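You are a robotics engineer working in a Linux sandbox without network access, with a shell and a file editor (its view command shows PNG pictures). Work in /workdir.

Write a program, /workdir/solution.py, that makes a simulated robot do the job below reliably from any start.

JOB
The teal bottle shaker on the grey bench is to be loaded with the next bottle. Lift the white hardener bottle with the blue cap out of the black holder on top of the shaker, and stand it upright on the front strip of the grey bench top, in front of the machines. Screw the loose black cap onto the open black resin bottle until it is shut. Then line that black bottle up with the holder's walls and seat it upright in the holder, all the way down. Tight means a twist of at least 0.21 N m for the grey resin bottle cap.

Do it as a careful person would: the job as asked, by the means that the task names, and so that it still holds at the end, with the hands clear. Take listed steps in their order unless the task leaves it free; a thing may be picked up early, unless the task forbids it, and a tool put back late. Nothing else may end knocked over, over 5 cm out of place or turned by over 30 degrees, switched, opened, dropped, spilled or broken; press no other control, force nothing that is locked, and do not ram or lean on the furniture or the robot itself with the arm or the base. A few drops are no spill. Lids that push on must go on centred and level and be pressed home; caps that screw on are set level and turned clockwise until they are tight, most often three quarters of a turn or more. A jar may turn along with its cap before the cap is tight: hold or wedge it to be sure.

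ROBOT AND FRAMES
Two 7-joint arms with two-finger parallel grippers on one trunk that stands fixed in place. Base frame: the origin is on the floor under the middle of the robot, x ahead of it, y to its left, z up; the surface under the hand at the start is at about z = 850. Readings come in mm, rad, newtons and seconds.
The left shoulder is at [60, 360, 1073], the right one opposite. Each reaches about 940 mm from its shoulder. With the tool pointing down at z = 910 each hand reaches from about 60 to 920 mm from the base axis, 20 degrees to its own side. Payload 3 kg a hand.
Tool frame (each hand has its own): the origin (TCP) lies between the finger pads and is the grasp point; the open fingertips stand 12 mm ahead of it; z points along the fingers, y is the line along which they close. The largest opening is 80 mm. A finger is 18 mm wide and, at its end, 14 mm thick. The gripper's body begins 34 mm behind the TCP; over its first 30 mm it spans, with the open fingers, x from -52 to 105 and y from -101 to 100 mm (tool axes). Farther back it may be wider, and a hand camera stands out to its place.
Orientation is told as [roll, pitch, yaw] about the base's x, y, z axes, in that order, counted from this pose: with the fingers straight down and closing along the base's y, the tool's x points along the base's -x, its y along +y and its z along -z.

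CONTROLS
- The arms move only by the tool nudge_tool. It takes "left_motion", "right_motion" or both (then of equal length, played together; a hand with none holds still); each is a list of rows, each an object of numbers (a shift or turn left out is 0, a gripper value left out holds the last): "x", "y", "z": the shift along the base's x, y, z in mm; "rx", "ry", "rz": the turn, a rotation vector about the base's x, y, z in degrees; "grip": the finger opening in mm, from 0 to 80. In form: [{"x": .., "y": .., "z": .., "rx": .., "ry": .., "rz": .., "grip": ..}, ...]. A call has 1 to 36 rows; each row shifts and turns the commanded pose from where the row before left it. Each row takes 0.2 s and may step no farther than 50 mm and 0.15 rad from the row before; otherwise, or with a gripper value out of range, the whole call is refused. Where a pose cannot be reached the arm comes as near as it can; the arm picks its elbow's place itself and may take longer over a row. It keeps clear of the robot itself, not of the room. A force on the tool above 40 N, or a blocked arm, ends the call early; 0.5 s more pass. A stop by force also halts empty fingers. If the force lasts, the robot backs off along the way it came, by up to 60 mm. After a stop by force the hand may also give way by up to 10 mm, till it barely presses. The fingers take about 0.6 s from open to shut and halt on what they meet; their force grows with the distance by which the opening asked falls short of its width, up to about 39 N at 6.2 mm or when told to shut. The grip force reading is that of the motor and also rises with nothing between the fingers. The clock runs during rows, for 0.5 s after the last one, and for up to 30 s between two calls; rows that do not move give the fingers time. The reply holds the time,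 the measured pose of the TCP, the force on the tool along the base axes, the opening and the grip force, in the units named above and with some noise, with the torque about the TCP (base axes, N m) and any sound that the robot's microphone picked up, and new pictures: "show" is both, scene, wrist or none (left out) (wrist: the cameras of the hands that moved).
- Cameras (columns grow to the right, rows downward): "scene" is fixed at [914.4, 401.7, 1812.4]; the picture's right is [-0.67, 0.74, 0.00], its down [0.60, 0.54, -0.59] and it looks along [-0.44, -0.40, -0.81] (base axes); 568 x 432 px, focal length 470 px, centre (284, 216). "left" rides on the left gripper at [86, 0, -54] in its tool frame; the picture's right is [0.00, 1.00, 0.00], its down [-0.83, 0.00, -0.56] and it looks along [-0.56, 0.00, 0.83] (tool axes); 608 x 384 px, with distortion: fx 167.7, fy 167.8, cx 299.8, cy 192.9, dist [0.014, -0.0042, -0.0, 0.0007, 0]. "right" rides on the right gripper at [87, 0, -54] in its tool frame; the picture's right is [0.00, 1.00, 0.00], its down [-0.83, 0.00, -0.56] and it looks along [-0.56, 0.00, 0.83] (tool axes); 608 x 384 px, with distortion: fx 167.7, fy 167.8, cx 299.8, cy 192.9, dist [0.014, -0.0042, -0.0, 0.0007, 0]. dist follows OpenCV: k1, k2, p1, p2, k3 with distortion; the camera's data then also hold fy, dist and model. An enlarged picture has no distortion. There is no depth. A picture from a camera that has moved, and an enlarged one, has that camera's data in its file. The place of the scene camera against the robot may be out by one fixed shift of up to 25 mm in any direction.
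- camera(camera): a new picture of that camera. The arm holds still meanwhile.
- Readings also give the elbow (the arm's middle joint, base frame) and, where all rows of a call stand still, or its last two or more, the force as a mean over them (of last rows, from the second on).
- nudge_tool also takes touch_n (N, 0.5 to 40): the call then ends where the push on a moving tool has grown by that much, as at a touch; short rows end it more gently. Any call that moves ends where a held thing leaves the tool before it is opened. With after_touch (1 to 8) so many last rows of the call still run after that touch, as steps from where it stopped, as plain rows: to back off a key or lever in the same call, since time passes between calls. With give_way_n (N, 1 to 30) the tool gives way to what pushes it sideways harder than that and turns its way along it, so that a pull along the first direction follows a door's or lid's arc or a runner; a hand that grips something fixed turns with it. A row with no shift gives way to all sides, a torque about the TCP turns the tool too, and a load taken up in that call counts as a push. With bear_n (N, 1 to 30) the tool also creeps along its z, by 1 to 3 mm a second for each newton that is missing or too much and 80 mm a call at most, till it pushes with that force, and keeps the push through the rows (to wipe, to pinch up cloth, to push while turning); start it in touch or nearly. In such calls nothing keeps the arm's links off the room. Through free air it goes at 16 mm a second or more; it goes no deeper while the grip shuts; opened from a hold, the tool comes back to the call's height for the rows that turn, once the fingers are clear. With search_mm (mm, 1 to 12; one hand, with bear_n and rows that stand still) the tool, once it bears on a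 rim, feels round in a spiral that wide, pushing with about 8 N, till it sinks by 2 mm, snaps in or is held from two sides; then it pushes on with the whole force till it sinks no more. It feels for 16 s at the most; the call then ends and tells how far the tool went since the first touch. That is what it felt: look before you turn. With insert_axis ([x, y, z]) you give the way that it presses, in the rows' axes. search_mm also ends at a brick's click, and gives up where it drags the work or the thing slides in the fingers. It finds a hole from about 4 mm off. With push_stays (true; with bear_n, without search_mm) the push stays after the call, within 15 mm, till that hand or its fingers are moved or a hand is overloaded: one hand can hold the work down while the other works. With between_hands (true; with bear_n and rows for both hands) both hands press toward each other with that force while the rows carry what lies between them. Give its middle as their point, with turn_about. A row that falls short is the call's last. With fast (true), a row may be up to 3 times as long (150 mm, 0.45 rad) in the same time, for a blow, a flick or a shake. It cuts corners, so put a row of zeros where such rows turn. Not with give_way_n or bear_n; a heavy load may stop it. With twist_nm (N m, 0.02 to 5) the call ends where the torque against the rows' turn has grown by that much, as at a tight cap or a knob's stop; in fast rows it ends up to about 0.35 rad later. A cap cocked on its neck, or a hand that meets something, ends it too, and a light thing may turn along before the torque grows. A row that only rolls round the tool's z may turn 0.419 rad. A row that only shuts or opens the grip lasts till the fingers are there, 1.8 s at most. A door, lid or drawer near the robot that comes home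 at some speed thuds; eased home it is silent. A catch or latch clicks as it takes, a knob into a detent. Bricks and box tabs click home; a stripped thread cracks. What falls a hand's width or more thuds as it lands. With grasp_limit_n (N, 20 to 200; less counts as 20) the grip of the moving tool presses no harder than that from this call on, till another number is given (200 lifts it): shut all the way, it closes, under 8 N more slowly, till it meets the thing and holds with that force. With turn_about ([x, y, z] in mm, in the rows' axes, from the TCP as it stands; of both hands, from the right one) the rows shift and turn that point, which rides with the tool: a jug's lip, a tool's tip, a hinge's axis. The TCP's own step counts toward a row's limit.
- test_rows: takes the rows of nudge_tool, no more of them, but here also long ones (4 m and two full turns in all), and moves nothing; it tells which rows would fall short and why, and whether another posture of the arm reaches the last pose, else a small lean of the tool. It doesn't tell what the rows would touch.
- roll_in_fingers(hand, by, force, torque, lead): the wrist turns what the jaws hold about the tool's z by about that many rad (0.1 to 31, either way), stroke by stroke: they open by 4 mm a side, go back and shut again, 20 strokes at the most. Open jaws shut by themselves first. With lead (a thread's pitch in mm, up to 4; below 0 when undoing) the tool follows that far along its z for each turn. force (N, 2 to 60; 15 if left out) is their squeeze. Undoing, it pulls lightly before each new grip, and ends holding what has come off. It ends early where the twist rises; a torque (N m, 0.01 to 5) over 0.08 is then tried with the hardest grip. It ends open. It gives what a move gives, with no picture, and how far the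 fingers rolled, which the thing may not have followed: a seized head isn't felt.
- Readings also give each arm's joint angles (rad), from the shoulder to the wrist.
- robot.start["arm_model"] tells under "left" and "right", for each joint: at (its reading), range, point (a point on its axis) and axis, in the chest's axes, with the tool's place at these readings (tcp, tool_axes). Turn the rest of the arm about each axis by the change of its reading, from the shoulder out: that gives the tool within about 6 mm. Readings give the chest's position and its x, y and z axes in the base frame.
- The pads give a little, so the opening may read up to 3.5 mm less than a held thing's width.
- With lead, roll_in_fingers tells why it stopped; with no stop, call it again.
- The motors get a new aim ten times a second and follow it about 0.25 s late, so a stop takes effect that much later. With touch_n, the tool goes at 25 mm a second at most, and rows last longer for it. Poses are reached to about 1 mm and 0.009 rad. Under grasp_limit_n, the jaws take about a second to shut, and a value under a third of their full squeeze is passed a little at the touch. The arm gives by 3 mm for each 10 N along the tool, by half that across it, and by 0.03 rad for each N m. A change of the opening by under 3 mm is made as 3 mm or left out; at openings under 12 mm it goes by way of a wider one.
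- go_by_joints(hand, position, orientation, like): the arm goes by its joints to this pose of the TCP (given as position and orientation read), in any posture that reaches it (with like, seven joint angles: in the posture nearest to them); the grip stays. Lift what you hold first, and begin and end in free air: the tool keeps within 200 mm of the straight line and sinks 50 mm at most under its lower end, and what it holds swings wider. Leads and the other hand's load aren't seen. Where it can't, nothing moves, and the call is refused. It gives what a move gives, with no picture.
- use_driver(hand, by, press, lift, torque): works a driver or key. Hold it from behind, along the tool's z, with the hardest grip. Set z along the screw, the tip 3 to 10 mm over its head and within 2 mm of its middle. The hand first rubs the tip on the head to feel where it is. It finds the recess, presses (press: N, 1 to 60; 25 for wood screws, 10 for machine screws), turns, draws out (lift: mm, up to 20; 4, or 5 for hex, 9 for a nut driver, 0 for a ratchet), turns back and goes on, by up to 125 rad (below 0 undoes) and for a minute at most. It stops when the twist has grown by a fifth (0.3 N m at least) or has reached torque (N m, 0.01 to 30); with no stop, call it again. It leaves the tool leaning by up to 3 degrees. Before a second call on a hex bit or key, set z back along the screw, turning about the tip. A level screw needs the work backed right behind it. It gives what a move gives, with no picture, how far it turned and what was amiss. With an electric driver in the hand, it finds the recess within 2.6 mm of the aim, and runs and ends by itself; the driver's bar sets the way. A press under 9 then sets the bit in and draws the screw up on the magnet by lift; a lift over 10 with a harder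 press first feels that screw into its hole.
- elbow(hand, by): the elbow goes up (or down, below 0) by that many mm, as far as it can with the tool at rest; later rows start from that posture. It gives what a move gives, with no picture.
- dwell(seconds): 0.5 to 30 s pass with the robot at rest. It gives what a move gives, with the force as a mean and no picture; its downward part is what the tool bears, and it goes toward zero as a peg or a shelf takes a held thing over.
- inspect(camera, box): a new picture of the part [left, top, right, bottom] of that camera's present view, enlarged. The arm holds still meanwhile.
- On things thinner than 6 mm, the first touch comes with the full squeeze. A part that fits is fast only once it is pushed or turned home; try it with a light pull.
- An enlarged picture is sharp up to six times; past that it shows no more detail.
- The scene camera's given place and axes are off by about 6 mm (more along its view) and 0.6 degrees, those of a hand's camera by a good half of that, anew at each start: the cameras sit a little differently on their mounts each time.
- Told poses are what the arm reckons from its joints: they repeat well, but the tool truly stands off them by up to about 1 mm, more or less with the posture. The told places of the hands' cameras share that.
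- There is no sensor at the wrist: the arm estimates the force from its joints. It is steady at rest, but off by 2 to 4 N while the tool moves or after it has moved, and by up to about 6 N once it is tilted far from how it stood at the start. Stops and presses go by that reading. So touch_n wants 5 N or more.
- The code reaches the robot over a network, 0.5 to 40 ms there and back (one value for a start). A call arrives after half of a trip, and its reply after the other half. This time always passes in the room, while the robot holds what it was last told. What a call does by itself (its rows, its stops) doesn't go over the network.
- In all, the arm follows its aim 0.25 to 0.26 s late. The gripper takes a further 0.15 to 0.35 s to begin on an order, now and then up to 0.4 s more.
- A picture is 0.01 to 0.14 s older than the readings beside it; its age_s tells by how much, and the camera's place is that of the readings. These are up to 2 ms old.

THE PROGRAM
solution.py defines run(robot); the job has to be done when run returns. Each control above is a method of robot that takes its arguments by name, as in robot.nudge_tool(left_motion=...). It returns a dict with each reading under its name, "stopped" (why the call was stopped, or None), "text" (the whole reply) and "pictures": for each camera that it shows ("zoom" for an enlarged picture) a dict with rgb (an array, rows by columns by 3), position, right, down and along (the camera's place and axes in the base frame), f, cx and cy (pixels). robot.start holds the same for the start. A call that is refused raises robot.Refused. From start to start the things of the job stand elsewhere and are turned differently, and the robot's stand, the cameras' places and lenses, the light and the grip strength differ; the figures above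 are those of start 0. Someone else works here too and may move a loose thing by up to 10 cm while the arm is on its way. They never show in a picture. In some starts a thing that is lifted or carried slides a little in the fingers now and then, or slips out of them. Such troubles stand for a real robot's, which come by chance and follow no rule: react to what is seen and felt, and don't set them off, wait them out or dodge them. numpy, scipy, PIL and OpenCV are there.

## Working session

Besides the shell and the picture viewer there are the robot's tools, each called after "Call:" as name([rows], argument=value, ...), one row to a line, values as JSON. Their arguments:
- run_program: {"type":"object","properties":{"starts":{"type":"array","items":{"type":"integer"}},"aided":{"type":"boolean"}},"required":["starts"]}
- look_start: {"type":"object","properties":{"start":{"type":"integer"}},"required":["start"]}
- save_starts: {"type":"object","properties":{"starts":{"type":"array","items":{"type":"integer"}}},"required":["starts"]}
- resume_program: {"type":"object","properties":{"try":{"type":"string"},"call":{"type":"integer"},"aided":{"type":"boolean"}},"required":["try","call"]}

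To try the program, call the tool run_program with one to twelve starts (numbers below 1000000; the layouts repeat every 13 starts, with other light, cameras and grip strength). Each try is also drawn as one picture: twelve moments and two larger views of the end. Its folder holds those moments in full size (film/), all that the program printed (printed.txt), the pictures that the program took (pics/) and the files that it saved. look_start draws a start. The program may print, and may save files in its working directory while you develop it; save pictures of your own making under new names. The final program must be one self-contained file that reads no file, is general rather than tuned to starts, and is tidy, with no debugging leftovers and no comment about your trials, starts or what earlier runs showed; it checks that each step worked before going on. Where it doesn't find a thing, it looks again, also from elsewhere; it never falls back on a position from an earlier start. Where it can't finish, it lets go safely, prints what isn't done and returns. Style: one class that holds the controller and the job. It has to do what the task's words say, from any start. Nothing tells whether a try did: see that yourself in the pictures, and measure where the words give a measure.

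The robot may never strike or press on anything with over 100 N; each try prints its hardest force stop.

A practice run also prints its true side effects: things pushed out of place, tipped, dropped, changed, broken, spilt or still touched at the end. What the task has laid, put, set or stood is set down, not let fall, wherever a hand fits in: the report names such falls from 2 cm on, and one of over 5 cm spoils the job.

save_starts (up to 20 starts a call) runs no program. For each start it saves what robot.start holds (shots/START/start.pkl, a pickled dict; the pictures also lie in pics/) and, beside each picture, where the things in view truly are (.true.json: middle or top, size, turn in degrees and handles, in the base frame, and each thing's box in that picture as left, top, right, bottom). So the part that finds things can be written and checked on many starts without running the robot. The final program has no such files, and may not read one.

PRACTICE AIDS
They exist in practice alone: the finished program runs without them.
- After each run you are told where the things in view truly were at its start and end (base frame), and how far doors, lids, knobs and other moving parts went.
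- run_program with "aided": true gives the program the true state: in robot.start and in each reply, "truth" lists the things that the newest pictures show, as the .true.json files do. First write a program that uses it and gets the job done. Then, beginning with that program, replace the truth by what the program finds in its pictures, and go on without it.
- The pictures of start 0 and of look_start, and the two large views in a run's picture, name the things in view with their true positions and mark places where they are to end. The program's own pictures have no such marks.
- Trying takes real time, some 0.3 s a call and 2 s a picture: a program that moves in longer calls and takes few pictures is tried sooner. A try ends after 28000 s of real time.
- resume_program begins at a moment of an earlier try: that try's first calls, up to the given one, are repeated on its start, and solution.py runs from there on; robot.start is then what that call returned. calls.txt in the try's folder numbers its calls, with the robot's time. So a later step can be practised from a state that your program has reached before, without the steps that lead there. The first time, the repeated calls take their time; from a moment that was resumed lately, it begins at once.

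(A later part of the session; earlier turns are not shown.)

View /workdir/dev/ends_055.png

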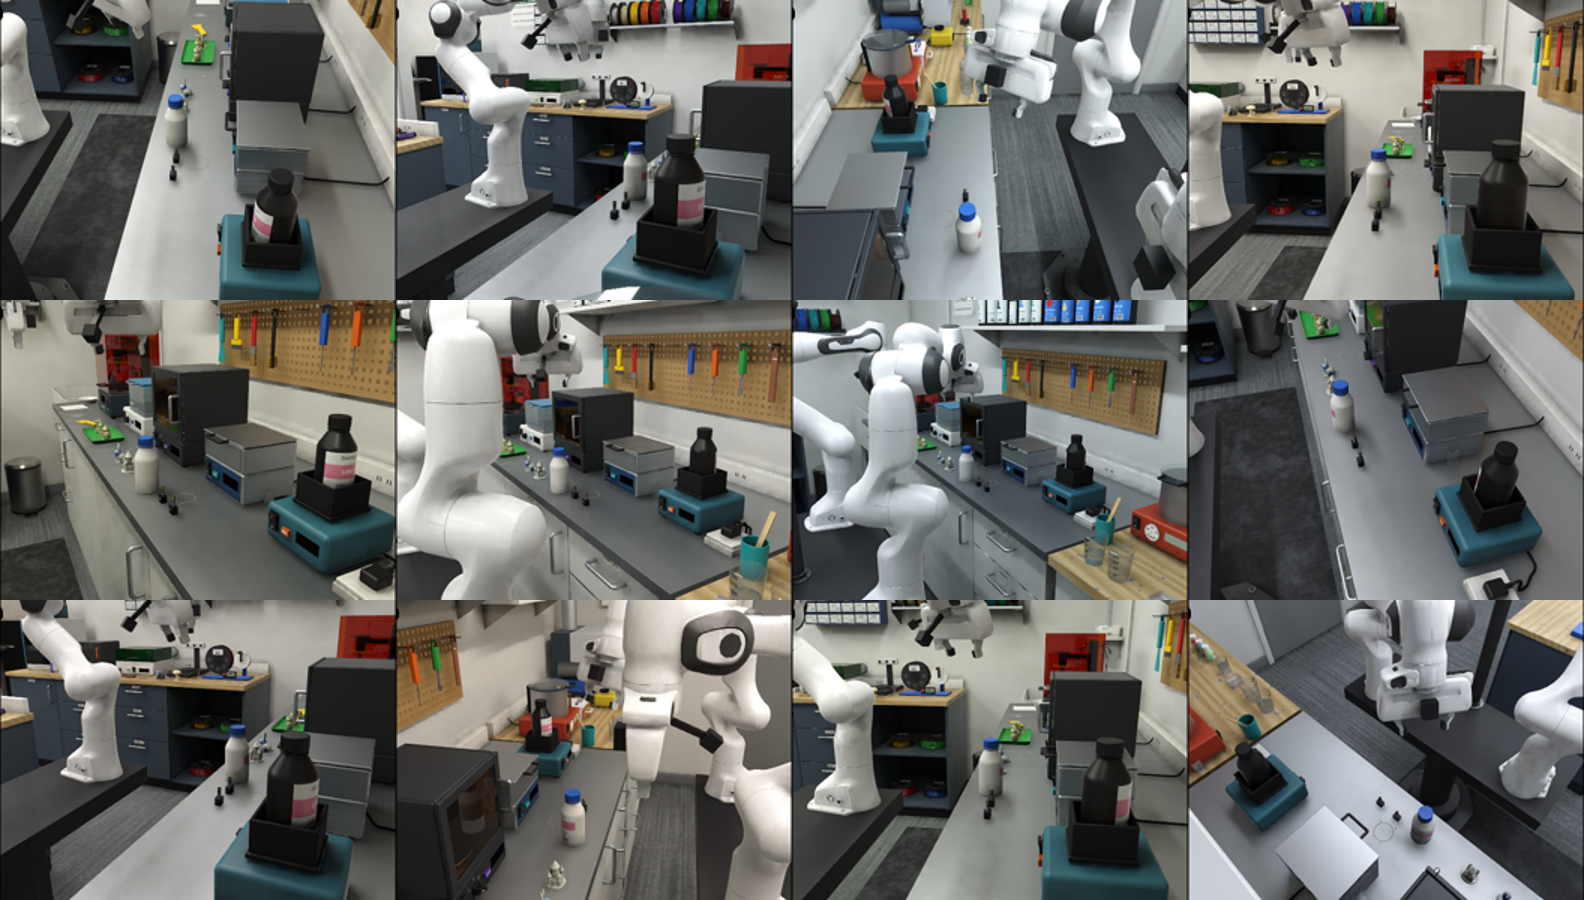

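```bash
cd /workdir && for d in runs/023_* runs/024_* runs/039_* runs/052_*; do if grep -q -E "Could not|Not done|Traceback" $d/printed.txt; then echo "== $d"; grep -E "Could not|Not done|Traceback|loaded" $d/printed.txt | uniq -c | cut -c1-190 | head -8; fi; done; echo
```

```text
== runs/023_start400
      1 Could not seat the resin bottle in the holder: the resin bottle slipped out of the fingers
      1 The shaker is loaded.
== runs/023_start403
      1 Could not seat the resin bottle in the holder: the resin bottle slipped out of the fingers
      4 Could not seat the resin bottle in the holder: the resin bottle is nowhere to be seen standing upright
      1 Not done: seat the resin bottle in the holder; see that the hardener still stands on the strip
== runs/023_start405
      2 Could not stand the hardener on the front strip: the hardener slipped out of the fingers
      1 The shaker is loaded.
== runs/023_start409
      1 Could not screw the cap onto the resin bottle: the black cap slipped out of the fingers
      1 The shaker is loaded.
== runs/024_start420
      1 Could not seat the resin bottle in the holder: the resin bottle slipped out of the fingers
      4 Could not seat the resin bottle in the holder: the resin bottle is nowhere to be seen standing upright
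      1 Not done: seat the resin bottle in the holder; see that the hardener still stands on the strip
== runs/039_start507
      1 Could not stand the hardener on the front strip: the hardener slipped out of the fingers
      7 Could not stand the hardener on the front strip: the hardener is not to be found
      1 Not done: stand the hardener on the front strip; screw the cap onto the resin bottle; seat the resin bottle in the holder; see that the hardener still stands on the strip
== runs/039_start508
      1 Could not stand the hardener on the front strip: the hardener slipped out of the fingers
      1 Could not screw the cap onto the resin bottle: the black cap slipped out of the fingers
      1 The shaker is loaded.
== runs/039_start511
      1 Could not seat the resin bottle in the holder: the resin bottle slipped out of the fingers
      1 The shaker is loaded.
== runs/052_start552
      1 Could not seat the resin bottle in the holder: the resin bottle slipped out of the fingers
      1 The shaker is loaded.
== runs/052_start553
      1 Could not seat the resin bottle in the holder: the resin bottle slipped out of the fingers
      1 The shaker is loaded.
== runs/052_start556
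      1 Could not stand the hardener on the front strip: the hardener does not stand where it is expected
      1 Could not screw the cap onto the resin bottle: the black cap slipped out of the fingers
      1 Could not seat the resin bottle in the holder: the resin bottle slipped out of the fingers
      1 The shaker is loaded.
== runs/052_start558
      1 Could not screw the cap onto the resin bottle: the black cap slipped out of the fingers
      7 Could not screw the cap onto the resin bottle: the black cap is not to be found
      1 Not done: screw the cap onto the resin bottle; seat the resin bottle in the holder; see that the hardener still stands on the strip
```

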